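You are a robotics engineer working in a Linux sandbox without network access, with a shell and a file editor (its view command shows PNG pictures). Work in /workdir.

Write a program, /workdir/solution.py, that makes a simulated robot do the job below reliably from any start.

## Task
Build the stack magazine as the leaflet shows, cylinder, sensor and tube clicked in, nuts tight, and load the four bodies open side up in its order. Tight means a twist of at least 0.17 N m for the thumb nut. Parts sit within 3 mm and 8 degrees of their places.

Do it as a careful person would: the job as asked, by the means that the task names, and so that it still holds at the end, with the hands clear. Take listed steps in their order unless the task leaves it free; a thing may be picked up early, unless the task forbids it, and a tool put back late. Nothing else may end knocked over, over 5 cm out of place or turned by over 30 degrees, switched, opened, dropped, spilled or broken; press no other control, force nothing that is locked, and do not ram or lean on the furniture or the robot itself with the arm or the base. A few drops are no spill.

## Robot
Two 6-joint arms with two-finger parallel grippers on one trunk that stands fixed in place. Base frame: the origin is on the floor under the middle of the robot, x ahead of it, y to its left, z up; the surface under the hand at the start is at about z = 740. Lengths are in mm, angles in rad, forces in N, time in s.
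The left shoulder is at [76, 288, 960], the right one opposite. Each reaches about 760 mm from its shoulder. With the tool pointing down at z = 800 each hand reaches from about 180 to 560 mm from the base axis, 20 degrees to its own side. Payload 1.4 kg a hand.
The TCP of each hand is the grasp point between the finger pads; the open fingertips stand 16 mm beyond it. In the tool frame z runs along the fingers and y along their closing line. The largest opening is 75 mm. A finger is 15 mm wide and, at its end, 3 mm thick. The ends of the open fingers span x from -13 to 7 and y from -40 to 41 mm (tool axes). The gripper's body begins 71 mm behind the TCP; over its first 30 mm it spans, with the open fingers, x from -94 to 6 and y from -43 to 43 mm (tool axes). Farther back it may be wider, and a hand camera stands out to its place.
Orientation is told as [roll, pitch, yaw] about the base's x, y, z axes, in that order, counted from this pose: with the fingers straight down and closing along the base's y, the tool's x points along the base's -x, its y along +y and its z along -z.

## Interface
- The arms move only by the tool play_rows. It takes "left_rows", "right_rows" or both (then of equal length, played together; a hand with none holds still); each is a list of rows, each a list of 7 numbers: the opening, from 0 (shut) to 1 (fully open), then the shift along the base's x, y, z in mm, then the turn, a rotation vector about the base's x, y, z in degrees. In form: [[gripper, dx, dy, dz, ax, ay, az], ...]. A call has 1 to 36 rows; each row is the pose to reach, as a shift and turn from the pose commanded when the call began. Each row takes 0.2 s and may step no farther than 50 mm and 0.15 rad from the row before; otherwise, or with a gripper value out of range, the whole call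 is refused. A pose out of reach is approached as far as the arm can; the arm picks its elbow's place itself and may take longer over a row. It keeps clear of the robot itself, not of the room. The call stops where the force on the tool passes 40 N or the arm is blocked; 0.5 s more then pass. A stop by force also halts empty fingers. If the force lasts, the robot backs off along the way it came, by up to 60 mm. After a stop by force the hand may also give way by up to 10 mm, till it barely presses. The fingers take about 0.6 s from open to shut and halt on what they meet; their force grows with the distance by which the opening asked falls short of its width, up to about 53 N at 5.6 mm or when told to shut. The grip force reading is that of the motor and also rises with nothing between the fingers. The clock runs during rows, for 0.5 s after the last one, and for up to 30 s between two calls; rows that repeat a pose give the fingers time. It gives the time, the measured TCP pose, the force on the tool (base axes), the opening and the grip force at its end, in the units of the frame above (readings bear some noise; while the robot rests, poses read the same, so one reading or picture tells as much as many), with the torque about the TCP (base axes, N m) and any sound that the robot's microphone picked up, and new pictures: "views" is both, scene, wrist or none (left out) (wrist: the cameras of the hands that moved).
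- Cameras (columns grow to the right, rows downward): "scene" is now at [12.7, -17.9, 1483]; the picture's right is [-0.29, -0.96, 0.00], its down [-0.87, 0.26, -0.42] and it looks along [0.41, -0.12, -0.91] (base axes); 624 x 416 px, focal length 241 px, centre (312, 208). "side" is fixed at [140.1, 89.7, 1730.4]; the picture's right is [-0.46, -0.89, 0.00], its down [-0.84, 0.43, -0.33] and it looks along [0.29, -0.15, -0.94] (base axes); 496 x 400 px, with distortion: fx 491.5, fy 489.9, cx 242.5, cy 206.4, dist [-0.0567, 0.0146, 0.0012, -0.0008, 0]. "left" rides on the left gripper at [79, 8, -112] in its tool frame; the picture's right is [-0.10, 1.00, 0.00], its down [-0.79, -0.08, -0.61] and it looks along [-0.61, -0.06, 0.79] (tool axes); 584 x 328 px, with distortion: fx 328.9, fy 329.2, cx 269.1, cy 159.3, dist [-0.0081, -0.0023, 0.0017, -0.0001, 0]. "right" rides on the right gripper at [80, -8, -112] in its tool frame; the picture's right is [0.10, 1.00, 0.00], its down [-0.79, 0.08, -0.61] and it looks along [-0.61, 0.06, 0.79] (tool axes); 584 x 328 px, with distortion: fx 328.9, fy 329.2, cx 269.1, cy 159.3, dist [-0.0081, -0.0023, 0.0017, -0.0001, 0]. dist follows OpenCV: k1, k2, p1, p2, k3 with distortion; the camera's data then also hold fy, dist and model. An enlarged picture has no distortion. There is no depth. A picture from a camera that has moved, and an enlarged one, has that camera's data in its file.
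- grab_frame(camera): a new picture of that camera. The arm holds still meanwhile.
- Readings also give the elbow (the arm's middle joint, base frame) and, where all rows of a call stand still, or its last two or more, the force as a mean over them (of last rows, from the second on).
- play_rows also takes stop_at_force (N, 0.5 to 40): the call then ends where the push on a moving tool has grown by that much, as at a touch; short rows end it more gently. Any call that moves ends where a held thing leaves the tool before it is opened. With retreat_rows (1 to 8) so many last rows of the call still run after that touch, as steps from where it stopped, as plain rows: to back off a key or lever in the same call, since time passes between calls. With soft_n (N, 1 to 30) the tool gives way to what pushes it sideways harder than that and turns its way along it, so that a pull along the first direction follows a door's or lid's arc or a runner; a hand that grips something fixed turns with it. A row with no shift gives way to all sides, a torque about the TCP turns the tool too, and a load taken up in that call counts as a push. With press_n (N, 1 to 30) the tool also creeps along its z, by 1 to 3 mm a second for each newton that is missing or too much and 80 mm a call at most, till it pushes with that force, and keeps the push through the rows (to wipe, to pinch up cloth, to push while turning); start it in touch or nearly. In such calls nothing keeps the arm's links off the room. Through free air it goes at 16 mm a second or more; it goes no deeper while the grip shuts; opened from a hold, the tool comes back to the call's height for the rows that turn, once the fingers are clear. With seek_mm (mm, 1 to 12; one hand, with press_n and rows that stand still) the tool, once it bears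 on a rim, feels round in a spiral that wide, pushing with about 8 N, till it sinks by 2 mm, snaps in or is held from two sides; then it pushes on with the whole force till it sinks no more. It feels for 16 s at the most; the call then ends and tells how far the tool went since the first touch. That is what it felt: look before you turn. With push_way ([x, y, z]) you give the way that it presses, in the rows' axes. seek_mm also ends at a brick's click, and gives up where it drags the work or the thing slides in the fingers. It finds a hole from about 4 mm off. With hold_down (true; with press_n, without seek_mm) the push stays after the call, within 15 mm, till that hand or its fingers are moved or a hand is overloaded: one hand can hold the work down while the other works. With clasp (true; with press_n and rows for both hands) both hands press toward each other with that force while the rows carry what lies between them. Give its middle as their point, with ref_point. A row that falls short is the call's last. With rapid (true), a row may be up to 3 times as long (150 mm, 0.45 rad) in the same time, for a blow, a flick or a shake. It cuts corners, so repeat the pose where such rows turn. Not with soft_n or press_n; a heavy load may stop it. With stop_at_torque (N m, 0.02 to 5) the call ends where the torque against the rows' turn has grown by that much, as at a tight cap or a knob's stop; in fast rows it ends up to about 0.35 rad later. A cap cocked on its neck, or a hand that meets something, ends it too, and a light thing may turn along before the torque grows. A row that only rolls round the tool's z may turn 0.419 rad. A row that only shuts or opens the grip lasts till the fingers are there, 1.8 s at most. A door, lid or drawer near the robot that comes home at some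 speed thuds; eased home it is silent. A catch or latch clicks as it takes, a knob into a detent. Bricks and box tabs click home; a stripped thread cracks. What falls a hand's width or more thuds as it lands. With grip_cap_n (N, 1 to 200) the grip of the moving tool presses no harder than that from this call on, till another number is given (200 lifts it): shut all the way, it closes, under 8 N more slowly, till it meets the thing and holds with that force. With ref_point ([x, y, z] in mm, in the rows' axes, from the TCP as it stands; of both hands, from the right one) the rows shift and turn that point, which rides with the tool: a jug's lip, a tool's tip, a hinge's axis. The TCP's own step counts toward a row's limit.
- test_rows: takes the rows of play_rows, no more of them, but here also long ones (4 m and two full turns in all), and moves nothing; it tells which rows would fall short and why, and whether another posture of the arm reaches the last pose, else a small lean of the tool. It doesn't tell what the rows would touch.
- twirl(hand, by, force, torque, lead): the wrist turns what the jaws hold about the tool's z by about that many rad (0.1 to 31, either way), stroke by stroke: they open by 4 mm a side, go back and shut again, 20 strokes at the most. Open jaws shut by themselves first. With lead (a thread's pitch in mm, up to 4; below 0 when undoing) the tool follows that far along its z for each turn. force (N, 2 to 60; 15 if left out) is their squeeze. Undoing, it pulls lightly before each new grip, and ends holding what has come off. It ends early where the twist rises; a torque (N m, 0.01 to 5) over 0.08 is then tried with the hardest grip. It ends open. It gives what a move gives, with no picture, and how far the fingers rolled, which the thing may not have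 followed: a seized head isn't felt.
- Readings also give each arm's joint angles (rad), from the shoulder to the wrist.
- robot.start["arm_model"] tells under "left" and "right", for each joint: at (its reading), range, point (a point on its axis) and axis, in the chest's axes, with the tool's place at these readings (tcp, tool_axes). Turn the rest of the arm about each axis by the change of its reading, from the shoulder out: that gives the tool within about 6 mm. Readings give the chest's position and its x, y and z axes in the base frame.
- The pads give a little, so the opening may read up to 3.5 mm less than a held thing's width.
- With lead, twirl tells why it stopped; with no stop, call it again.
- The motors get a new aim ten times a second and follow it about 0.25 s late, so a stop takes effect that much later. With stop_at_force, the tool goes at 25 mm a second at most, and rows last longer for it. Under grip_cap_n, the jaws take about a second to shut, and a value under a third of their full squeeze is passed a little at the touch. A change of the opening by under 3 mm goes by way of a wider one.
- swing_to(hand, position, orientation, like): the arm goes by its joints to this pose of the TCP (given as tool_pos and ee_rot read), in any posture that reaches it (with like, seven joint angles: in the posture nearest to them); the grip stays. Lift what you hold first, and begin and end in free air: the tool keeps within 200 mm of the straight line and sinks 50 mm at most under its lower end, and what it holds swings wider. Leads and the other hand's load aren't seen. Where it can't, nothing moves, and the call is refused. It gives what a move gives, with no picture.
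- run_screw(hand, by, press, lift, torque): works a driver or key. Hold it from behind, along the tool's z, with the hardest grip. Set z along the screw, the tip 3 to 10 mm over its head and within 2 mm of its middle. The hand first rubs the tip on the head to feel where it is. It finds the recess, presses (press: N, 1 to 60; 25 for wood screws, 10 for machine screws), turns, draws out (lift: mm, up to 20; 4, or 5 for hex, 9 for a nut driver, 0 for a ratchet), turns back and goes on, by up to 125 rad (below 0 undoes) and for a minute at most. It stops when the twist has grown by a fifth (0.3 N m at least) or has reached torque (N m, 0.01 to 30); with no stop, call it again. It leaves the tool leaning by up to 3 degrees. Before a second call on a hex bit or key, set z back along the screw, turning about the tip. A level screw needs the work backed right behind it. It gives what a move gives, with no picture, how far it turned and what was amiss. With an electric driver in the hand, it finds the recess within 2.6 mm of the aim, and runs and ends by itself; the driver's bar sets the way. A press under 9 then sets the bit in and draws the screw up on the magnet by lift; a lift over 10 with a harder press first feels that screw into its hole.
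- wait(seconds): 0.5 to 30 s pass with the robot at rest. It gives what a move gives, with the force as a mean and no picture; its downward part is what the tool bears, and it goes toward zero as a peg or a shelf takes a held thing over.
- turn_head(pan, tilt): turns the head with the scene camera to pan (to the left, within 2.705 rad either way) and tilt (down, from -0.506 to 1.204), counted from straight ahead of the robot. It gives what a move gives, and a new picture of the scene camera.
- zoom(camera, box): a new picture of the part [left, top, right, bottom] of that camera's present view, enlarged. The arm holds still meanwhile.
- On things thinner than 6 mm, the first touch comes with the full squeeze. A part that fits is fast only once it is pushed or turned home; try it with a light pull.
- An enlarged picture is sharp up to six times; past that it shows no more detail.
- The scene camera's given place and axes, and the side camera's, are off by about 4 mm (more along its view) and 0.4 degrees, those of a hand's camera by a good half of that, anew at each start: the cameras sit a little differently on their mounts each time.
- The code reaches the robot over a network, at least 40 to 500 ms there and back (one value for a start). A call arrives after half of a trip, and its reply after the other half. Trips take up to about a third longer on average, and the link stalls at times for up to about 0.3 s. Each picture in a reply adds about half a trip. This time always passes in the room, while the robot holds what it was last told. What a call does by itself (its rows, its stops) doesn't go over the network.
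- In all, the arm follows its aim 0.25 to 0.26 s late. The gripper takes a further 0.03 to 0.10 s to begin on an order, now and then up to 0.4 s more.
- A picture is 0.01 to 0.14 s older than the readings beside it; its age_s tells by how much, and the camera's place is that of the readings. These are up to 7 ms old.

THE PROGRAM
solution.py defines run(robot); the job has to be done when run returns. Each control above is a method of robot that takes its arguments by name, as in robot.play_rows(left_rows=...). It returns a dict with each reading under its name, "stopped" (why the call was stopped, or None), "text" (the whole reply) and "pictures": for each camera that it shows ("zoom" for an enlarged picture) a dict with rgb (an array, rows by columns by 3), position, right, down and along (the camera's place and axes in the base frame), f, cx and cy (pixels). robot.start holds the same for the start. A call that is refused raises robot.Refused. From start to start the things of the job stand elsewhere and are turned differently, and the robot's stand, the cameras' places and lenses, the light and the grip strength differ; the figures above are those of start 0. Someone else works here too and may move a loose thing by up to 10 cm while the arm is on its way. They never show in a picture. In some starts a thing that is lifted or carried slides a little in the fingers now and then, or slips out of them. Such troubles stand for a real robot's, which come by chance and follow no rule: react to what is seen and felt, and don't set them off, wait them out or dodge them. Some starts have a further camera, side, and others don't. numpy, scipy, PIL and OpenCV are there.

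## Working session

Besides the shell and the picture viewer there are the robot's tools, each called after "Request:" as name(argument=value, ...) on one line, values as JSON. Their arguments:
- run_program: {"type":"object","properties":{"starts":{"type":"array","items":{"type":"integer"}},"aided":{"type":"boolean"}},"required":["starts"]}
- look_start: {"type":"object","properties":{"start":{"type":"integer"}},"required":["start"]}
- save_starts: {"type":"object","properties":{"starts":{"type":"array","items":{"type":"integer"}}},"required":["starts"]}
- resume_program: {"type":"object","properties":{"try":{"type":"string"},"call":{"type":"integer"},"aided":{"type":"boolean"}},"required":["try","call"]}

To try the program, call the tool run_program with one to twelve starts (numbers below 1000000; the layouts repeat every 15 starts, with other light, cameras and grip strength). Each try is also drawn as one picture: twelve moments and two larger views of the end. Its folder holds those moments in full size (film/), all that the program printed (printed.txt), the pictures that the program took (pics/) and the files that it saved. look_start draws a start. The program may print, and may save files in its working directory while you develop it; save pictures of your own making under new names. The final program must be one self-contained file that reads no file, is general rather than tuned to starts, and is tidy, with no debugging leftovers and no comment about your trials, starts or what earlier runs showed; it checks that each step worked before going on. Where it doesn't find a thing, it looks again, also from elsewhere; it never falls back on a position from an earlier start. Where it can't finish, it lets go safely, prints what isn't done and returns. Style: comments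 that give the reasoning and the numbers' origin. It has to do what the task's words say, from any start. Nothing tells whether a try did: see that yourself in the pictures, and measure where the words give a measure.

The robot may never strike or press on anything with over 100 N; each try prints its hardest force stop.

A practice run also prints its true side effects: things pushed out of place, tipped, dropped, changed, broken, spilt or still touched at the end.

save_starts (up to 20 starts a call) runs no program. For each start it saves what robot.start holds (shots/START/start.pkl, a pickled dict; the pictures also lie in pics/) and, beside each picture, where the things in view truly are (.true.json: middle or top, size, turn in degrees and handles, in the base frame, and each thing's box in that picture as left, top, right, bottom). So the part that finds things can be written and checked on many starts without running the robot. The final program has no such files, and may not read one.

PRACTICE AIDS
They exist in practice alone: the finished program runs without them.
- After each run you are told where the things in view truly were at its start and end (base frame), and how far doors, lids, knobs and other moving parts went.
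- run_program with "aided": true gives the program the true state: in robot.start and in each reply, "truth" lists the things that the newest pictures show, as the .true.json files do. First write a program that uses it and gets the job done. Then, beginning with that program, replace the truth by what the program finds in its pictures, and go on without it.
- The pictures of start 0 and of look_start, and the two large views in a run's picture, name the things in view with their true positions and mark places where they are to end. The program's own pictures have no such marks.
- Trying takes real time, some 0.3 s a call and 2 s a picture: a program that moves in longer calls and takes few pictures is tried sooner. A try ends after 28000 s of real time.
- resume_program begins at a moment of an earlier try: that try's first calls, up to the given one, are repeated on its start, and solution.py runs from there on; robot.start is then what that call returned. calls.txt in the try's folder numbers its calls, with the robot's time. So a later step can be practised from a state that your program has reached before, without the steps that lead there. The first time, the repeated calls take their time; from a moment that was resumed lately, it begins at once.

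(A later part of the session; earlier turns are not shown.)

```bash
cd /workdir; cat src/10_geometry.py src/20_shapes.py src/30_parts.py
```

```text
import functools
import itertools

import cv2
import numpy as np
from scipy import ndimage
from scipy.spatial.transform import Rotation

# ---------------------------------------------------------------------------
# Geometry. Lengths are in mm, angles in rad; a pose is a 4 x 4 matrix.
# ---------------------------------------------------------------------------

DEG = np.pi / 180
EX, EY, EZ = np.eye(3)
DOWN = np.diag([-1.0, 1.0, -1.0])  # the tool's axes at roll = pitch = yaw = 0


def unit(v):
    return v / np.maximum(np.linalg.norm(v, axis=-1, keepdims=True), 1e-9)


def norm(v):
    return float(np.linalg.norm(v))


def wrap(angle, period=2 * np.pi):
    return (angle + period / 2) % period - period / 2


def rot(vector):
    return cv2.Rodrigues(np.array(vector, float))[0]


def rotvec(matrix):
    return Rotation.from_matrix(matrix[:3, :3]).as_rotvec()


def pose(position=(0, 0, 0), axes=None):
    out = np.eye(4)
    out[:3, 3] = position
    if axes is not None:
        out[:3, :3] = axes
    return out


def flat_pose(x, y, z, yaw):
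    c, s = np.cos(yaw), np.sin(yaw)
    return np.array([[c, -s, 0, x], [s, c, 0, y], [0, 0, 1, z], [0, 0, 0, 1.0]])


def inv(p):
    return pose(-p[:3, :3].T @ p[:3, 3], p[:3, :3].T)


def apply(p, points):
    """The points as one pose, or each of many poses, places them."""
    p = np.asarray(p)
    shift = p[:3, 3] if p.ndim == 2 else p[..., None, :3, 3]
    return np.asarray(points, float) @ np.swapaxes(p[..., :3, :3], -1, -2) + shift


def shifted(p, shift):
    return pose(p[:3, 3] + shift, p[:3, :3])


def yaw_of(p):
    return float(np.arctan2(p[1, 0] - p[0, 1], p[0, 0] + p[1, 1]))


def tilt_of(p):
    return float(np.arccos(np.clip(p[2, 2], -1, 1)))


def step_pose(step):
    """The pose of a small step: a shift and a rotation vector."""
    return pose(step[:3], rot(step[3:]))


def pose_step(p):
    return np.r_[p[:3, 3], rotvec(p)]


def skew(v):
    return np.array([[0, -v[2], v[1]], [v[2], 0, -v[0]], [-v[1], v[0], 0.0]])


def adjoint(p):
    """Turns a small step in the frame p into the same step in p's parent frame."""
    out = np.zeros((6, 6))
    out[:3, :3] = out[3:, 3:] = p[:3, :3]
    out[:3, 3:] = skew(p[:3, 3]) @ p[:3, :3]
    return out


def between(a, b, share):
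    turn = rot(share * rotvec(b[:3, :3] @ a[:3, :3].T))
    return pose(a[:3, 3] + share * (b[:3, 3] - a[:3, 3]), turn @ a[:3, :3])


def outline_of(points):
    """The convex outline of points, seen from above."""
    return cv2.convexHull(np.float32(points[:, :2]))[:, 0]


def beside(outline, points):
    """How far the nearest of the points lies outside a convex outline; below zero it is inside."""
    outward = unit(np.roll(outline, -1, 0) - outline)[:, ::-1] * [1, -1]
    return (points[:, :2] @ outward.T - (outward * outline).sum(1)).max(1).min()


def spread(shift, turn):
    """The covariance of a small step with these deviations along and about its axes."""
    return np.diag(np.r_[np.ones(3) * shift, np.ones(3) * turn] ** 2)


# ---------------------------------------------------------------------------
# Shapes: convex solids with bores, their edges, and what a ray meets.
# ---------------------------------------------------------------------------

# Each material's colour as a share of the table's brightness, read off pictures. Bare metal
# mirrors its surroundings, so its edges are sought with either sign of contrast.
COLOURS = {
    "table": (1.0, 1.0, 1.0), "metal": (0.85, 0.92, 1.05), "black": (0.15, 0.15, 0.18),
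    "finger": (0.27, 0.27, 0.27), "white": (1.0, 1.0, 1.1), "label": (1.2, 1.2, 1.25),
    "yellow": (1.05, 0.85, 0.15), "brass": (0.8, 0.68, 0.35), "blue": (0.1, 0.35, 0.9),
    "red": (0.6, 0.12, 0.12), "hole": (0.3, 0.3, 0.3),
    "purple": (0.4, 0.18, 0.6), "teal": (0.1, 0.5, 0.5),
}
MATERIALS = list(COLOURS)
PALETTE = np.array(list(COLOURS.values()))
TABLE, METAL, BLACK, FINGER = range(4)


class Solid:
    """The space inside some planes and, if a radius is given, inside a round wall."""

    def __init__(self, normals, offsets, material, corners, centre=None, axis=None, radius=None):
        self.normals, self.offsets = np.array(normals, float), np.array(offsets, float)
        self.material, self.corners = MATERIALS.index(material), corners
        self.centre, self.axis, self.radius = centre, axis, radius
        self.bores = []

    def span(self, eye, rays):
        """Where rays enter and leave the solid, and the surface normals there."""
        slope = rays @ self.normals.T
        slope[np.abs(slope) < 1e-9] = 1e-9
        t = (self.offsets - self.normals @ eye) / slope
        enter, leave = np.where(slope < 0, t, -1e9), np.where(slope > 0, t, 1e9)
        n_in, n_out = self.normals[enter.argmax(1)], self.normals[leave.argmin(1)]
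        enter, leave = enter.max(1), leave.min(1)
        if self.radius:
            o = eye - self.centre
            o = o - self.axis * (o @ self.axis)
            d = rays - np.outer(rays @ self.axis, self.axis)
            a, b = (d * d).sum(1) + 1e-12, d @ o
            square = b * b - a * (o @ o - self.radius ** 2)
            root = np.sqrt(np.maximum(square, 0))
            t0, t1 = (-b - root) / a, np.where(square > 0, (-b + root) / a, -1e9)
            n_in = np.where((t0 > enter)[:, None], (o + d * t0[:, None]) / self.radius, n_in)
            n_out = np.where((t1 < leave)[:, None], (o + d * t1[:, None]) / self.radius, n_out)
            enter, leave = np.maximum(enter, t0), np.minimum(leave, t1)
        return enter, leave, n_in, n_out

    def hit(self, eye, rays):
        enter, leave, normal, _ = self.span(eye, rays)
        material = np.full(len(rays), self.material)
        for bore in self.bores:
            b0, b1, _, wall = bore.span(eye, rays)
            inside = (b0 <= enter + 1e-6) & (enter < b1)
            enter = np.where(inside, b1, enter)
            normal = np.where(inside[:, None], -wall, normal)
            material[inside] = bore.material
        return np.where((enter < leave) & (enter > 0), enter, np.inf), normal, material

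    def walls(self, eye, rays):
        """How many times each ray passes through the wall of a pipe."""
        enter, leave, _, _ = self.span(eye, rays)
        b0, b1, _, _ = self.bores[0].span(eye, rays)
        return np.where(b0 < b1, 1 * (b0 > enter) + (b1 < leave), 1) * (enter < leave)


def spokes(axis, count):
    """Unit vectors, evenly spread round one of the three axes."""
    angle = np.arange(count)[:, None] * 2 * np.pi / count
    first = np.roll(axis, 1)
    return np.cos(angle) * first + np.sin(angle) * np.cross(axis, first)


def round_solid(start, axis, length, radius, material):
    start = np.array(start, float)
    rim = start + radius * spokes(axis, 16)
    return Solid([-axis, axis], [-axis @ start, axis @ start + length], material,
                 np.r_[rim, rim + length * axis], start, axis, radius)


class Shape:
    """A rigid thing: solids that hide what lies behind them, and the edges that they show."""

    def __init__(self, spacing, clear=False):
        self.spacing = spacing  # mm between two probes along an edge
        self.clear = clear  # a see-through pipe: it hides nothing, and each wall adds blue
        self.solids, self.barrels = [], []
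        self.points, self.tangents = np.zeros((0, 3)), np.zeros((0, 3))

    def corners(self):
        return np.concatenate([solid.corners for solid in self.solids])

    def count(self, length):
        return max(1, int(round(length / self.spacing)))

    def line(self, a, b):
        a, b = np.array(a, float), np.array(b, float)
        n = self.count(norm(b - a))
        self.points = np.r_[self.points, a + np.outer((np.arange(n) + 0.5) / n, b - a)]
        self.tangents = np.r_[self.tangents, np.tile(unit(b - a), (n, 1))]

    def circle(self, centre, axis, radius):
        out = spokes(axis, max(12, self.count(2 * np.pi * radius)))
        self.points = np.r_[self.points, centre + radius * out]
        self.tangents = np.r_[self.tangents, np.cross(axis, out)]

    def loft(self, lower, upper, material):
        """The convex solid between two outlines with matching corners."""
        middle = (lower.mean(0) + upper.mean(0)) / 2
        faces = [lower[:3], upper[:3], *zip(lower, upper, np.roll(lower, -1, 0))]
        normals = [unit(np.cross(b - a, c - a)) for a, b, c in faces]
        normals = [n * np.sign(n @ (face[0] - middle)) for n, face in zip(normals, faces)]
        offsets = [n @ face[0] for n, face in zip(normals, faces)]
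        self.solids.append(Solid(normals, offsets, material, np.r_[lower, upper]))
        for k in range(len(lower)):
            self.line(lower[k - 1], lower[k])
            self.line(upper[k - 1], upper[k])
            self.line(lower[k], upper[k])

    def prism(self, outline, low, high, material, axis=2):
        """A convex outline, in the two other axes, drawn out along one axis."""
        outline = np.array(outline, float)
        self.loft(np.insert(outline, axis, low, 1), np.insert(outline, axis, high, 1), material)

    def box(self, x, y, z, material):
        self.prism([(x[0], y[0]), (x[1], y[0]), (x[1], y[1]), (x[0], y[1])], *z, material)

    def rod(self, start, length, radius, material, axis=EZ):
        solid = round_solid(start, axis, length, radius, material)
        self.solids.append(solid)
        self.barrels.append((solid.centre, axis, length, radius, self.count(length)))
        self.circle(solid.centre, axis, radius)
        self.circle(solid.centre + length * axis, axis, radius)

    def bore(self, start, length, radius, material):
        """An upright hole in the solid that was added last."""
        hole = round_solid(np.subtract(start, 0.01 * EZ), EZ, length + 0.02, radius, material)
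        self.solids[-1].bores.append(hole)
        self.circle(np.array(start, float), EZ, radius)
        self.circle(start + length * EZ, EZ, radius)

    def edges(self, eye):
        """Points and tangents of all edges, with the outlines of round walls as seen from eye."""
        points, tangents = [self.points], [self.tangents]
        for start, axis, length, radius, n in self.barrels:
            out = eye - start - axis * ((eye - start) @ axis)
            cos = min(radius / max(norm(out), 1e-6), 1.0)
            for side in (-1, 1):
                rim = unit(out) * cos + side * np.sqrt(1 - cos ** 2) * np.cross(axis, unit(out))
                points.append(start + radius * rim + np.outer((np.arange(n) + 0.5) / n, length * axis))
                tangents.append(np.tile(axis, (n, 1)))
        return np.concatenate(points), np.concatenate(tangents)


def cast(items, rays):
    """What rays from the camera meet first; items are (shape, pose in the camera's frame)."""
    depth, normal = np.full(len(rays), np.inf), np.zeros((len(rays), 3))
    material = np.full(len(rays), TABLE)
    for shape, place in items:
        eye, local = inv(place)[:3, 3], rays @ place[:3, :3]
        for solid in () if shape.clear else shape.solids:
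            t, n, m = solid.hit(eye, local)
            nearer = t < depth
            depth[nearer], material[nearer] = t[nearer], m[nearer]
            normal[nearer] = n[nearer] @ place[:3, :3].T
    return depth, normal, material


# ---------------------------------------------------------------------------
# The parts, measured by fitting these shapes to close pictures from many sides. Each has its
# origin under its middle. Rounded edges make boxes look 0.3 to 0.4 mm smaller all round.
# ---------------------------------------------------------------------------

STUDS = ((-45.0, 58.0), (-45.0, -58.0))
STUD_TOP = 63.0


def add_pocket(shape, x, y, floor, top):
    """Four 4 mm walls with a lead-in chamfer round the given inner span."""
    for axis, span, ends in ((0, x, y), (1, (y[0] - 4, y[1] + 4), x)):
        for end, way in zip(ends, (-1, 1)):
            shape.prism([(end, floor), (end + 4 * way, floor), (end + 4 * way, top),
                         (end + 1.2 * way, top), (end, top - 1.75)], *span, "black", axis)


def base_shape():
    """+x points to the cylinder's end, +y to the sensor's side."""
    s = Shape(3.0)
    s.box((-121.4, 121.4), (-69.3, 69.3), (1.0, 8.2), "metal")
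    s.box((-120, 117.3), (-29, 29), (8.2, 12.7), "metal")
    for way in (-1, 1):
        y = sorted((21.3 * way, 28.7 * way))
        s.box((-73.7, 35.0), y, (12.7, 37.4), "black")
        s.box((-119.85, -73.7), y, (12.7, 19.35), "black")
    for x, y in STUDS:
        s.rod((x, y, 8.2), 29.6, 7.9, "metal")
        s.rod((x, y, 37.8), 24.2, 2.97, "metal")
    s.box((-120, -113.3), (-20.7, 20.7), (12.7, 23.6), "black")
    s.box((31.6, 35.2), (-21.3, 21.3), (12.7, 23.6), "black")
    s.box((36, 116.7), (-15.45, 15.45), (12.7, 18.45), "metal")
    add_pocket(s, (39.5, 112.3), (-11.4, 11.4), 18.45, 24.75)
    add_pocket(s, (-110.6, -85.6), (37.5, 54.45), 8.2, 15.65)
    s.box((25, 95.1), (-55.1, -41), (8.2, 8.25), "label")
    return s


def pusher_shape():
    s = Shape(1.5)
    s.box((-26.7, 5.9), (-19.75, 19.75), (0.3, 21.6), "white")
    s.box((5.9, 26.8), (-19.8, 19.8), (0.3, 12.8), "white")
    s.bore((18, 0, 4), 8.8, 4.72, "hole")
    return s


def cylinder_shape():
    """The rod points along -x; the pin under its brass end enters the pusher's hole."""
    s = Shape(1.5)
    for x in ((-24.1, -10.7), (33.7, 47.1)):
        s.box(x, (-10.75, 10.75), (0.4, 21.5), "metal")
    for x in (-17.5, 40.5):
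        s.rod((x, 0, 21.5), 8.9, 4.5, "metal")
        s.rod((x, 0, 30.4), 1.4, 4.55, "blue")
        s.bore((x, 0, 30.4), 1.4, 3.35, "hole")
    s.rod((-10.7, 0, 11), 44.4, 9.0, "metal", EX)
    s.rod((-37.7, 0, 11), 13.6, 3.0, "metal", EX)
    s.box((-47.3, -37.7), (-4.7, 4.7), (8.4, 14.8), "brass")
    s.rod((-42.5, 0, 2.2), 6.2, 3.35, "metal")
    return s


def sensor_shape():
    """The red window is on the -y face."""
    s = Shape(1.2)
    s.box((-11.7, 11.7), (-7.7, 7.7), (0.4, 33.6), "yellow")
    s.rod((0, 0, 33.6), 8.0, 3.8, "metal")
    s.box((-6.9, 6.9), (-8.3, -7.7), (16, 30), "red")
    return s


def bridge_shape():
    s = Shape(2.5)
    x, y, cut = 27.85, 69.9, 6.4
    s.prism([(x, y - cut), (x - cut, y), (cut - x, y), (-x, y - cut),
             (-x, cut - y), (cut - x, -y), (x - cut, -y), (x, cut - y)], 0.2, 13.9, "black")
    s.bore((0, 0, 5), 8.9, 24.5, "black")
    s.bore((0, 0, 0.2), 4.9, 21.4, "black")
    for way in (-1, 1):
        s.bore((0, 58 * way, 0.2), 13.7, 3.6, "black")
    return s


def nut_shape():
    s = Shape(1.0)
    s.rod((0, 0, 0.2), 11.7, 10.85, "brass")
    s.bore((0, 0, 0.2), 11.7, 3.35, "hole")
    return s


def tube_shape():
    s = Shape(2.0, clear=True)
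    s.rod((0, 0, 0), 84, 24, "blue")
    s.bore((0, 0, 0), 84, 21.8, "blue")
    s.barrels.append((np.zeros(3), EZ, 84, 21.8, s.count(84)))
    return s


def body_shape(colour):
    s = Shape(1.5)
    s.rod((0, 0, 0.2), 24.7, 20, colour)
    s.bore((0, 0, 4), 20.9, 17.3, "hole")
    s.rod((0, 0, 4), 20.7, 12.4, colour)
    s.bore((0, 0, 4), 20.7, 10.85, "hole")
    return s


class Kind:
    """A kind of part: its shape, how many turns about its upright leave it the same, and its holds.

    A hold is the point to put the pads on, the line along which they close, the width there and
    a cost. Holds that cost 1 or more serve only to move the part about on the table.
    """

    def __init__(self, shape, symmetry, *holds):
        self.shape, self.holds = shape, holds
        self.spins = np.array([flat_pose(0, 0, 0, 2 * np.pi * k / symmetry) for k in range(symmetry)])
        self.height = shape.corners[:, 2].max()
        self.radius = np.linalg.norm(shape.corners[:, :2], axis=1).max()


ROUND = 18  # round parts are planned for in steps of 20 degrees
BODY_COLOURS = ("purple", "yellow", "teal")
KINDS = {
    # The posts under the studs are the base's only handles that a hand can lean away from.
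    "base": Kind(base_shape(), 1, *(((*stud, 24), axis, 16, 0) for stud in STUDS for axis in spokes(EZ, 24)[:12])),
    # In the channel there is room for the fingers only on the pusher's high block.
    "pusher": Kind(pusher_shape(), 1, ((-10.4, 0, 20.5), EX, 33, 0), ((0, 0, 8), EX, 54, 1.2),
                   ((-5, 0, 9), EY, 40, 1)),
    "cylinder": Kind(cylinder_shape(), 1, ((40.4, 0, 14.5), EY, 22, 0), ((-17.4, 0, 14.5), EY, 22, 0.3),
                     ((11.5, 0, 9), EY, 18, 1), ((-17.5, 0, 28), EX, 9, 4), ((40.5, 0, 28), EX, 9, 4)),
    "sensor": Kind(sensor_shape(), 1, ((0, 0, 21), EX, 24, 0), ((0, 0, 21), EY, 16, 0.2)),
    "bridge": Kind(bridge_shape(), 2, ((0, 0, 8), EX, 56, 0)),
    "nut": Kind(nut_shape(), ROUND, ((0, 0, 8), EY, 22, 0)),
    "tube": Kind(tube_shape(), ROUND, ((0, 0, 40), EY, 48, 0)),
    # The fingers don't fit into the tube, so they leave a body's lower half free.
    **{colour + " body": Kind(body_shape(colour), ROUND, ((0, 0, 20), EY, 40, 0), ((0, 0, 10), EY, 40, 1))
       for colour in BODY_COLOURS},
}


class Seat:
    """Where a part belongs in the base's frame.

    It meets its guides depth mm higher up, and goes in if it lies within play mm there. The hand
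    may lean by so many degrees while it brings it.
    """

    def __init__(self, name, position, depth, play, lean):
        self.name, self.pose, self.depth, self.play, self.lean = name, pose(position), depth, play, lean * DEG
        self.holds = [hold for hold in KINDS[name].holds if hold[3] < 1]
        self.part = None  # the thing that has been brought here


def seats_for(colours):
    """The leaflet's steps 2 to 11, with bodies of these colours."""
    return [Seat("pusher", (3.5, 0, 12.5), 25, 0.8, 35), Seat("cylinder", (64.4, 0, 18.45), 6.5, 0.5, 25),
            Seat("sensor", (-98.1, 46, 8.2), 7.5, 0.5, 25), Seat("bridge", (-45, 0, 38), 25, 0.5, 30),
            *(Seat("nut", (*stud, 60), 3, 0.5, 0) for stud in STUDS), Seat("tube", (-45, 0, 43), 9, 0.5, 25),
            *(Seat(colour + " body", (-45, 0, 117), 10, 0.8, 35) for colour in colours)]
```

```bash
cd /workdir; cat src/40_vision.py src/50_arm.py src/60_world.py
```

```text
# ---------------------------------------------------------------------------
# Vision: fit a shape's edges to a picture.
# ---------------------------------------------------------------------------

class View:
    """A picture with its lens, and the camera's place as the robot reads it."""

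    def __init__(self, picture):
        self.rgb = np.asarray(picture["rgb"], np.float32)
        self.size = np.array(self.rgb.shape[1::-1])
        self.f = np.array([picture["f"], picture.get("fy", picture["f"])], float)
        self.centre = np.array([picture["cx"], picture["cy"]]) - 0.5  # pixel 0 spans 0 to 1
        self.dist = np.array(picture.get("dist", np.zeros(5)), float)
        axes = np.c_[picture["right"], picture["down"], picture["along"]]
        self.pose = pose(picture["position"], Rotation.from_matrix(axes).as_matrix())

    def project(self, points):
        """Pixels of points that are given in the camera's frame."""
        xy = points[..., :2] / np.maximum(points[..., 2:], 1.0)
        if self.dist.any():
            k1, k2, p1, p2, _ = self.dist
            x, y = xy[..., 0], xy[..., 1]
            r2 = np.minimum(x * x + y * y, 2.0)  # the polynomial folds back far outside the picture
            gain = 1 + r2 * (k1 + k2 * r2)
            xy = np.stack([x * gain + 2 * p1 * x * y + p2 * (r2 + 2 * x * x),
                           y * gain + 2 * p2 * x * y + p1 * (r2 + 2 * y * y)], -1)
        return xy * self.f + self.centre

    def inside(self, pixels, margin=0.0):
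        return ((pixels >= margin) & (pixels <= self.size - 1 - margin)).all(-1)

    def sample(self, pixels):
        pixels = pixels.astype(np.float32)
        return cv2.remap(self.rgb, pixels[..., 0], pixels[..., 1], cv2.INTER_LINEAR,
                         borderMode=cv2.BORDER_REPLICATE)


class Probes:
    """The edge points of a shape that a view should show, and what lies to either side of each."""

    def __init__(self, view, shape, place, others=(), reach=0.0):
        self.view = view
        local, tangents = shape.edges(inv(place)[:3, 3])
        points = apply(place, local)
        pixels = view.project(points)
        index = np.flatnonzero(view.inside(pixels, 3) & (points[:, 2] > 30))
        points, pixels, tangents = points[index], pixels[index], tangents[index] @ place[:3, :3].T
        along = view.project(points + 0.1 * tangents) - pixels
        scale = view.f[0] / points[:, 2]  # pixels to the mm
        stretch = np.linalg.norm(along, axis=1) / (0.1 * scale)
        normals = unit(along)[:, ::-1] * [1, -1]
        # Rays 1.2 pixels (0.25 mm at least) to either side tell which materials meet at the edge.
        aside = np.c_[normals, np.zeros(len(index))] * np.maximum(0.25, 1.2 / scale)[:, None]
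        rays = unit(np.concatenate([points, points - aside, points + aside]))
        depth, faces, stuff = (a.reshape(3, len(index), *a.shape[1:])
                               for a in cast([(shape, place), *others], rays))
        distance = np.linalg.norm(points, axis=1)
        keep = (depth[0] > distance - 0.3) & (stretch > 0.3)
        keep &= (depth[1:] > distance - 4 - 3 / scale).all(0)
        same = stuff[1] == stuff[2]
        crease = same & ((faces[1] * faces[2]).sum(1) < 0.8) & ~np.isin(stuff[1], (TABLE, BLACK, FINGER))
        contrast = PALETTE[stuff[2]] - PALETTE[stuff[1]]
        strength = np.linalg.norm(contrast, axis=1)
        signed = strength > np.where((stuff[1:] == METAL).any(0), 0.7, 0.25)
        dim = np.isin(stuff[1:], (BLACK, FINGER)).all(0)
        # Creases are rounded and metal has highlights, so outlines of known contrast count most.
        # Where a wall meets a floor, its shadow smears the edge.
        weight = np.where(signed, 1.0, np.where(same, 0.25, 0.35))
        corner = ~same & (depth[1:] < distance + 1.5 + 3 / scale).all(0)
        weight *= np.where(corner & ((faces[1] * faces[2]).sum(1) < 0.8), 0.4, 1.0)
        if shape.clear:
            walls = shape.solids[0].walls(inv(place)[:3, 3], rays @ place[:3, :3]).reshape(3, -1)
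            keep &= (walls[1] != walls[2]) & same
            signed, weight = np.ones_like(keep), np.where(walls[1:].min(0) == 0, 1.0, 0.6)
            contrast = np.outer(walls[2] - walls[1], (-0.75, -0.1, 0.6))  # bluer, on light or dark
        else:
            keep &= (~same | crease) & ~dim
        if others:
            # The outline of a thing in front (a finger, mostly) would be taken for the edge.
            wide = np.c_[normals, np.zeros(len(index))] * np.maximum(0.8, min(reach, 6) / scale)[:, None]
            front = cast(others, unit(np.concatenate([points - wide, points + wide])))[0]
            keep &= front.reshape(2, -1).min(0) > distance - 8
        self.index, self.local = index[keep], local[index[keep]]
        self.pixels, self.normals, self.scale = pixels[keep], normals[keep], scale[keep]
        self.signed, self.contrast = signed[keep], unit(contrast[keep])
        self.sides = stuff[1:, keep]
        self.weight = (weight * np.minimum(1.0, stretch))[keep]

    def __len__(self):
        return len(self.index)

    def respond(self, reach, blur=1.0):
        """The edge's strength (grey levels a pixel) at each whole offset along the normals."""
        pad = int(3 * blur + 1)
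        offsets = np.arange(-reach - pad, reach + pad + 1.0)
        pixels = self.pixels[:, None] + offsets[:, None] * self.normals[:, None]
        along = (self.normals[:, ::-1] * [1, -1])[:, None]
        profile = sum(self.view.sample(pixels + k * along) for k in (-1.2, 0, 1.2)) / 3
        slope = ndimage.gaussian_filter1d(profile, blur, axis=1, order=1)[:, pad:-pad]
        strength = np.where(self.signed[:, None], np.einsum("nkc,nc->nk", slope, self.contrast),
                            np.linalg.norm(slope, axis=2))
        return np.maximum(strength, 0)

    def scan(self, reach):
        """Finds each probe's candidate edges, to a fraction of a pixel."""
        s = self.respond(reach)
        left, mid, right = s[:, :-2], s[:, 1:-1], s[:, 2:]
        peak = (mid > left) & (mid >= right) & (mid > 2.5)  # about three times the grain
        fraction = 0.5 * (left - right) / np.minimum(left - 2 * mid + right, -1e-6)
        self.offsets = np.arange(1.0 - reach, reach) + np.where(peak, fraction, 0)
        self.peaks = np.where(peak, mid, 0)

    def misses(self, pixels, width):
        """How far the best edge lies from these pixels along the normals, and its strength."""
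        gaps = self.offsets - ((pixels - self.pixels) * self.normals).sum(1)[:, None]
        best = (self.peaks ** 0.7 * np.exp(-0.5 * (gaps / np.reshape(width, (-1, 1))) ** 2)).argmax(1)
        rows = np.arange(len(best))
        return gaps[rows, best], self.peaks[rows, best]

    def slopes(self, place):
        """How each probe moves along its normal with a small step of the shape in its own frame."""
        points = apply(place, self.local)
        n = self.normals * self.view.f
        push = np.c_[n, -(n * points[:, :2]).sum(1) / points[:, 2]] / points[:, 2:]
        push = push @ place[:3, :3]
        return np.c_[push, np.cross(self.local, push)]


def best_shift(view, probes, reach):
    """The shift in the picture, up to reach pixels, that lays the probes on the most edges."""
    stride = max(1.5, reach / 22)
    smooth = cv2.GaussianBlur(view.rgb, (0, 0), 0.8 * stride)
    slope = np.stack([cv2.Sobel(smooth, -1, 1, 0), cv2.Sobel(smooth, -1, 0, 1)], -1) * stride / 8
    steps = np.arange(-round(reach / stride), round(reach / stride) + 1) * stride
    shifts = np.stack(np.meshgrid(steps, steps), -1).reshape(-1, 2)
    score = np.zeros(len(shifts))
    chosen = np.arange(0, len(probes), max(1, len(probes) // 250))
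    for k in chosen:
        at = np.rint(probes.pixels[k] + shifts).astype(int)
        seen = view.inside(at)
        across = slope[at[seen, 1], at[seen, 0]] @ probes.normals[k]
        s = across @ probes.contrast[k] if probes.signed[k] else np.linalg.norm(across, axis=1)
        score[seen] += probes.weight[k] * np.tanh(s / 20)  # a strong edge counts no more than a fair one
    return shifts[score.argmax()], score.max() / probes.weight[chosen].sum()


class Fit:
    """A shape's pose in the camera's frame, fitted to views that share the camera's place.

    guess and cov are the prior: a pose, and the covariance of a small step in the shape's frame.
    others(place) lists what else is in sight. support is the share of the edges that was found.
    """

    def __init__(self, views, shape, guess, cov, others=lambda place: (), start=None):
        self.views, self.shape, self.guess, self.others = views, shape, guess, others
        self.prior = np.linalg.inv(cov)
        self.place = guess if start is None else start
        self.information, self.support, self.length = np.zeros((6, 6)), 0.0, 0.0

    def solve(self, slopes, gaps, weights):
        offset = pose_step(inv(self.guess) @ self.place)
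        self.information = slopes.T @ (slopes * weights[:, None])
        step = np.linalg.solve(self.information + self.prior,
                               slopes.T @ (gaps * weights) - self.prior @ offset)
        self.place = self.place @ step_pose(step)

    def search(self, reach):
        """Moves the shape as far as reach pixels across the first view, to its best match."""
        view = self.views[0]
        probes = Probes(view, self.shape, self.place, self.others(self.place))
        if len(probes) >= 8:
            shift, _ = best_shift(view, probes, reach)
            for _ in range(2):
                moved = view.project(apply(self.place, probes.local)) - probes.pixels
                self.solve(probes.slopes(self.place), ((shift - moved) * probes.normals).sum(1),
                           np.full(len(probes), 4.0 / len(probes)))
        return self

    def refine(self, widths):
        """Draws the shape onto the edges that lie within each of these widths (mm) in turn."""
        for width in widths:
            sets = [Probes(v, self.shape, self.place, self.others(self.place), 4) for v in self.views]
            self.probes = sets = [p for p in sets if len(p)]
            if sum(map(len, sets)) < 8:
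                self.support = self.length = 0.0
                break
            for p in sets:
                p.scan(int(min(40, 2.5 * width * np.median(p.scale) + 3)))
            for _ in range(3):
                slopes, gaps, weights, found = [], [], [], []
                for p in sets:
                    pixels = p.view.project(apply(self.place, p.local))
                    band = np.maximum(width * p.scale, 0.8)
                    gap, strength = p.misses(pixels, band)
                    trust = strength / (strength + 6) / (1 + (gap / (0.7 * band)) ** 2) ** 2
                    # An edge is good to about 0.3 pixels, the model to 0.15 mm.
                    variance = 0.3 ** 2 + (max(0.15, 0.3 * width) * p.scale) ** 2
                    slopes.append(p.slopes(self.place))
                    gaps.append(gap)
                    weights.append(p.weight * trust / variance / 6)  # neighbours share their errors
                    found.append((strength > 0) & (np.abs(gap) < np.maximum(0.6 * p.scale, 1.0)))
                self.solve(*map(np.concatenate, (slopes, gaps, weights)))
            counts = np.concatenate([p.weight ** 2 for p in sets])
            self.support = float(counts @ np.concatenate(found) / counts.sum())
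            self.length = float(counts @ np.concatenate(found) * self.shape.spacing / len(sets))
        return self

    @property
    def cov(self):
        return np.linalg.inv(self.information + self.prior)


# ---------------------------------------------------------------------------
# The arm's kinematics. The lengths come from robot.start["arm_model"].
# ---------------------------------------------------------------------------

HANDS = ("left", "right")
SHOULDERS = {"left": np.array([60.0, 300.0, 960.0]), "right": np.array([60.0, -300.0, 960.0])}
UPPER_ARM, FOREARM, WRIST_LINK, SHOULDER_OUT = 264.0, 252.25, 74.0, 20.0
FOREARM_BEND = 0.2402  # the forearm's line against its joint's zero
WRIST_IN_TOOL = np.array([-44.0, 0.0, -166.3])  # where the last two axes cross
# Swing, shoulder, elbow, pitch, sway, roll. The elbow's lower end is where the arm is stretched.
JOINT_LOW = np.array([-2.5, -1.536, FOREARM_BEND, -1.536, -1.536, -2.059])
JOINT_HIGH = np.array([2.5, 2.059, 3.054, 1.536, 1.536, 2.059])


def posture(hand, tools):
    """Joint angles, points on the joints' axes and those axes, for one tool pose or many."""
    tools = np.asarray(tools)
    x, z = tools[..., :3, 0], tools[..., :3, 2]
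    wrist = tools[..., :3, 3] + tools[..., :3, :3] @ WRIST_IN_TOOL
    foot = np.broadcast_to(SHOULDERS[hand], wrist.shape)
    out = unit((wrist - foot) * [1, 1, 0])
    across = np.cross(EZ, out)
    sway = np.arcsin(np.clip((z * across).sum(-1), -1, 1))
    link = unit(z - across * np.sin(sway)[..., None])
    sway_axis = np.cross(across, link)
    roll = np.arctan2((np.cross(sway_axis, x) * z).sum(-1), (sway_axis * x).sum(-1))
    shoulder, pitch_point = foot + SHOULDER_OUT * out, wrist - WRIST_LINK * link
    far, high = ((pitch_point - shoulder) * out).sum(-1), (pitch_point - shoulder)[..., 2]
    cos = (far ** 2 + high ** 2 - UPPER_ARM ** 2 - FOREARM ** 2) / (2 * UPPER_ARM * FOREARM)
    bend = np.arccos(np.clip(cos, -1, 1))
    lift = np.arctan2(far, high) - np.arctan2(FOREARM * np.sin(bend), UPPER_ARM + FOREARM * np.cos(bend))
    elbow = shoulder + UPPER_ARM * (np.sin(lift)[..., None] * out + np.cos(lift)[..., None] * EZ)
    pitch = wrap(np.arctan2((link * out).sum(-1), link[..., 2]) - lift - bend - FOREARM_BEND)
    angles = np.stack([np.arctan2(out[..., 1], out[..., 0]), lift,
                       bend + FOREARM_BEND - np.maximum(cos - 1, 0), pitch, sway, roll], -1)
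    points = np.stack([foot, shoulder, elbow, pitch_point, wrist, wrist], -2)
    axes = np.stack([np.broadcast_to(EZ, out.shape), across, across, across, sway_axis, z], -2)
    return angles, points, axes


def bend(tool, points, axes, turns):
    """The tool's pose after the joints have turned by so much."""
    for point, axis, turn in zip(points[::-1], axes[::-1], turns[::-1]):
        turning = rot(turn * axis)
        tool = pose(point - turning @ point, turning) @ tool
    return tool


# ---------------------------------------------------------------------------
# The hand, in the tool's frame.
# ---------------------------------------------------------------------------

FULL_OPENING = 75.0
# A finger's cross sections, fitted to its outline in the hand's pictures: z, the x of its far
# edge, and its thickness. The edge on the camera's side is straight.
FINGER_SECTIONS = ((15.4, -4.7, 2.7), (6.7, -13.5, 4.35), (-10.8, -25.5, 7.35),
                   (-47.5, -54.8, 22.7), (-52.0, -75.0, 28.0))
FINGER_EDGE = 5.9


def hand_shape(opening):
    s = Shape(1.5)
    s.box((-104, 10), (-70, 70), (-85, -50), "finger")
    s.points, s.tangents = s.points[:0], s.tangents[:0]  # the palm only hides things
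    for way in (-1, 1):
        pad = way * opening / 2
        rings = [np.array([(FINGER_EDGE, pad, z), (x, pad, z), (x, pad + way * thick, z),
                           (FINGER_EDGE, pad + way * thick, z)]) for z, x, thick in FINGER_SECTIONS]
        for lower, upper in zip(rings, rings[1:]):
            s.loft(lower, upper, "finger")
    return s


def hand_points(opening):
    """Points that hem in the hand: on the fingertips, on the fingers' roots, and on the rest."""
    def fingers(heights, spacing):
        points = []
        for z in heights:
            far = np.interp(-z, (-16, -7, 11, 44, 58), (-7, -15, -28, -60, -104))
            thick = np.interp(-z, (-16, -7, 11, 52), (3, 4.4, 7.4, 28))
            points += itertools.product(np.linspace(far, 7, int((7 - far) / spacing) + 2),
                                        np.outer((-1, 1), (opening / 2, opening / 2 + thick)).flat, [z])
        return np.array(points)

    palm = list(itertools.product(np.linspace(-104, 8, 7), np.linspace(-68, 68, 8), [-58]))
    camera = list(itertools.product((70, 86, 102), (-24, 0, 24), (-102, -130)))
    wrist = [(-44, 0, z) + radius * spokes(EZ, 20) for z, radius in ((-145, 60), (-160, 85), (-230, 85))]
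    return fingers(range(16, -12, -3), 4), fingers(range(-17, -53, -7), 8), np.vstack([palm, camera, *wrist])


# ---------------------------------------------------------------------------
# What is known of the room.
# ---------------------------------------------------------------------------

TABLE_Z = 740.0


class Trouble(Exception):
    """A step didn't work. The job looks at the table anew and tries it again."""


class Belief:
    """A Kalman filter over the things' places and the errors of the arms and the head."""

    def __init__(self):
        self.mean, self.cov = np.zeros(0), np.zeros((0, 0))

    def add(self, deviations):
        """Makes room for further unknowns and gives their numbers."""
        block = len(self.mean) + np.arange(len(deviations))
        self.mean, self.cov = np.pad(self.mean, (0, len(block))), np.pad(self.cov, (0, len(block)))
        self.fade(block, 0, deviations)
        return block

    def fade(self, block, kept, deviations):
        """Keeps that share of what is known of some unknowns, and adds fresh doubt."""
        self.mean[block] *= kept
        self.cov[block] *= kept
        self.cov[:, block] *= kept
        self.cov[block, block] += np.square(deviations)

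    def absorb(self, slopes, expected, found, miss):
        """Takes in a fit whose covariance shrank from expected to found. miss() tells how far
        the fit lies from the belief; repeating the step makes up for the large turns."""
        gain = self.cov @ slopes.T @ np.linalg.inv(expected)
        left = miss() - slopes @ gain @ miss()
        for k in range(3):
            self.mean += gain @ (miss() - left * (k > 0))
        self.cov -= gain @ (expected - found) @ gain.T


class Thing:
    """A thing that lies on the table in the attitude rest, or sits at seat in the frame of host."""

    def __init__(self, belief, name, place):
        self.belief, self.name, self.kind, self.shape = belief, name, KINDS[name], KINDS[name].shape
        self.block = belief.add(np.zeros(3))  # x, y, yaw
        self.host = self.seat = None
        self.lay(place, 10, 10 * DEG)

    def lay(self, place, shift, turn):
        """Notes a new place on the table, good to that shift and turn."""
        self.host = self.seat = None
        self.rest = pose((0, 0, place[2, 3]), place[:3, :3])
        self.belief.fade(self.block, 0, (shift, shift, turn))
        self.belief.mean[self.block[:2]] = place[:2, 3]

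    def doubt(self, shift, turn):
        self.belief.fade((self.host or self).block, 1, (shift, shift, turn))

    @property
    def place(self):
        if self.host:
            return self.host.place @ self.seat
        x, y, yaw = self.belief.mean[self.block]
        return flat_pose(x, y, 0, yaw) @ self.rest

    @property
    def corners(self):
        return apply(self.place, self.shape.corners)

    def slopes(self):
        """How the thing moves in the room with each of the belief's unknowns."""
        if self.host:
            return self.host.slopes()
        out = np.zeros((6, len(self.belief.mean)))
        out[:, self.block] = adjoint(pose((*self.belief.mean[self.block[:2]], 0)))[:, [0, 1, 5]]
        return out


class Relief:
    """A map, in mm squares, of how high things stand. What is free in it can be reached from above."""

    ORIGIN, SIZE = np.array([150, -600]), (800, 1150)
    # Room to spare (beside, beneath) for the fingertips, the fingers' roots and the rest of the hand.
    MARGINS = ((2, 1.5), (6, 4), (14, 8))

    def __init__(self, items):
        self.top = np.full(self.SIZE, TABLE_Z, np.float32)
        hulls = [apply(place, solid.corners) for shape, place in items for solid in shape.solids]
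        for corners in sorted(hulls, key=lambda corners: corners[:, 2].max()):
            cells = np.rint(outline_of(corners) - self.ORIGIN).astype(np.int32)
            cv2.fillConvexPoly(self.top, cells[:, ::-1].copy(), float(corners[:, 2].max()))

    def layers(self):
        discs = (cv2.getStructuringElement(cv2.MORPH_ELLIPSE, (2 * side + 1,) * 2) for side, _ in self.MARGINS)
        return [cv2.dilate(self.top, disc) + beneath for disc, (_, beneath) in zip(discs, self.MARGINS)]

    def distances(self):
        return cv2.distanceTransform(np.uint8(self.top <= TABLE_Z), cv2.DIST_L2, 5)

    def look_up(self, layer, points):
        cells = np.clip(np.rint(points[..., :2] - self.ORIGIN).astype(int), 0, np.subtract(self.SIZE, 1))
        return layer[cells[..., 0], cells[..., 1]]

    def distance(self, points):
        """How far each point lies beside the nearest thing."""
        return self.look_up(self.distances, points)

    def clearance(self, tools, groups):
        """How far the tool could sink from each pose; groups has its points for each margin."""
        room = []
        for layer, points in zip(self.layers, groups):
            if len(points):
                points = apply(tools, points)
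                room.append((points[..., 2] - self.look_up(layer, points)).min(-1))
        return np.min(room, 0)
```

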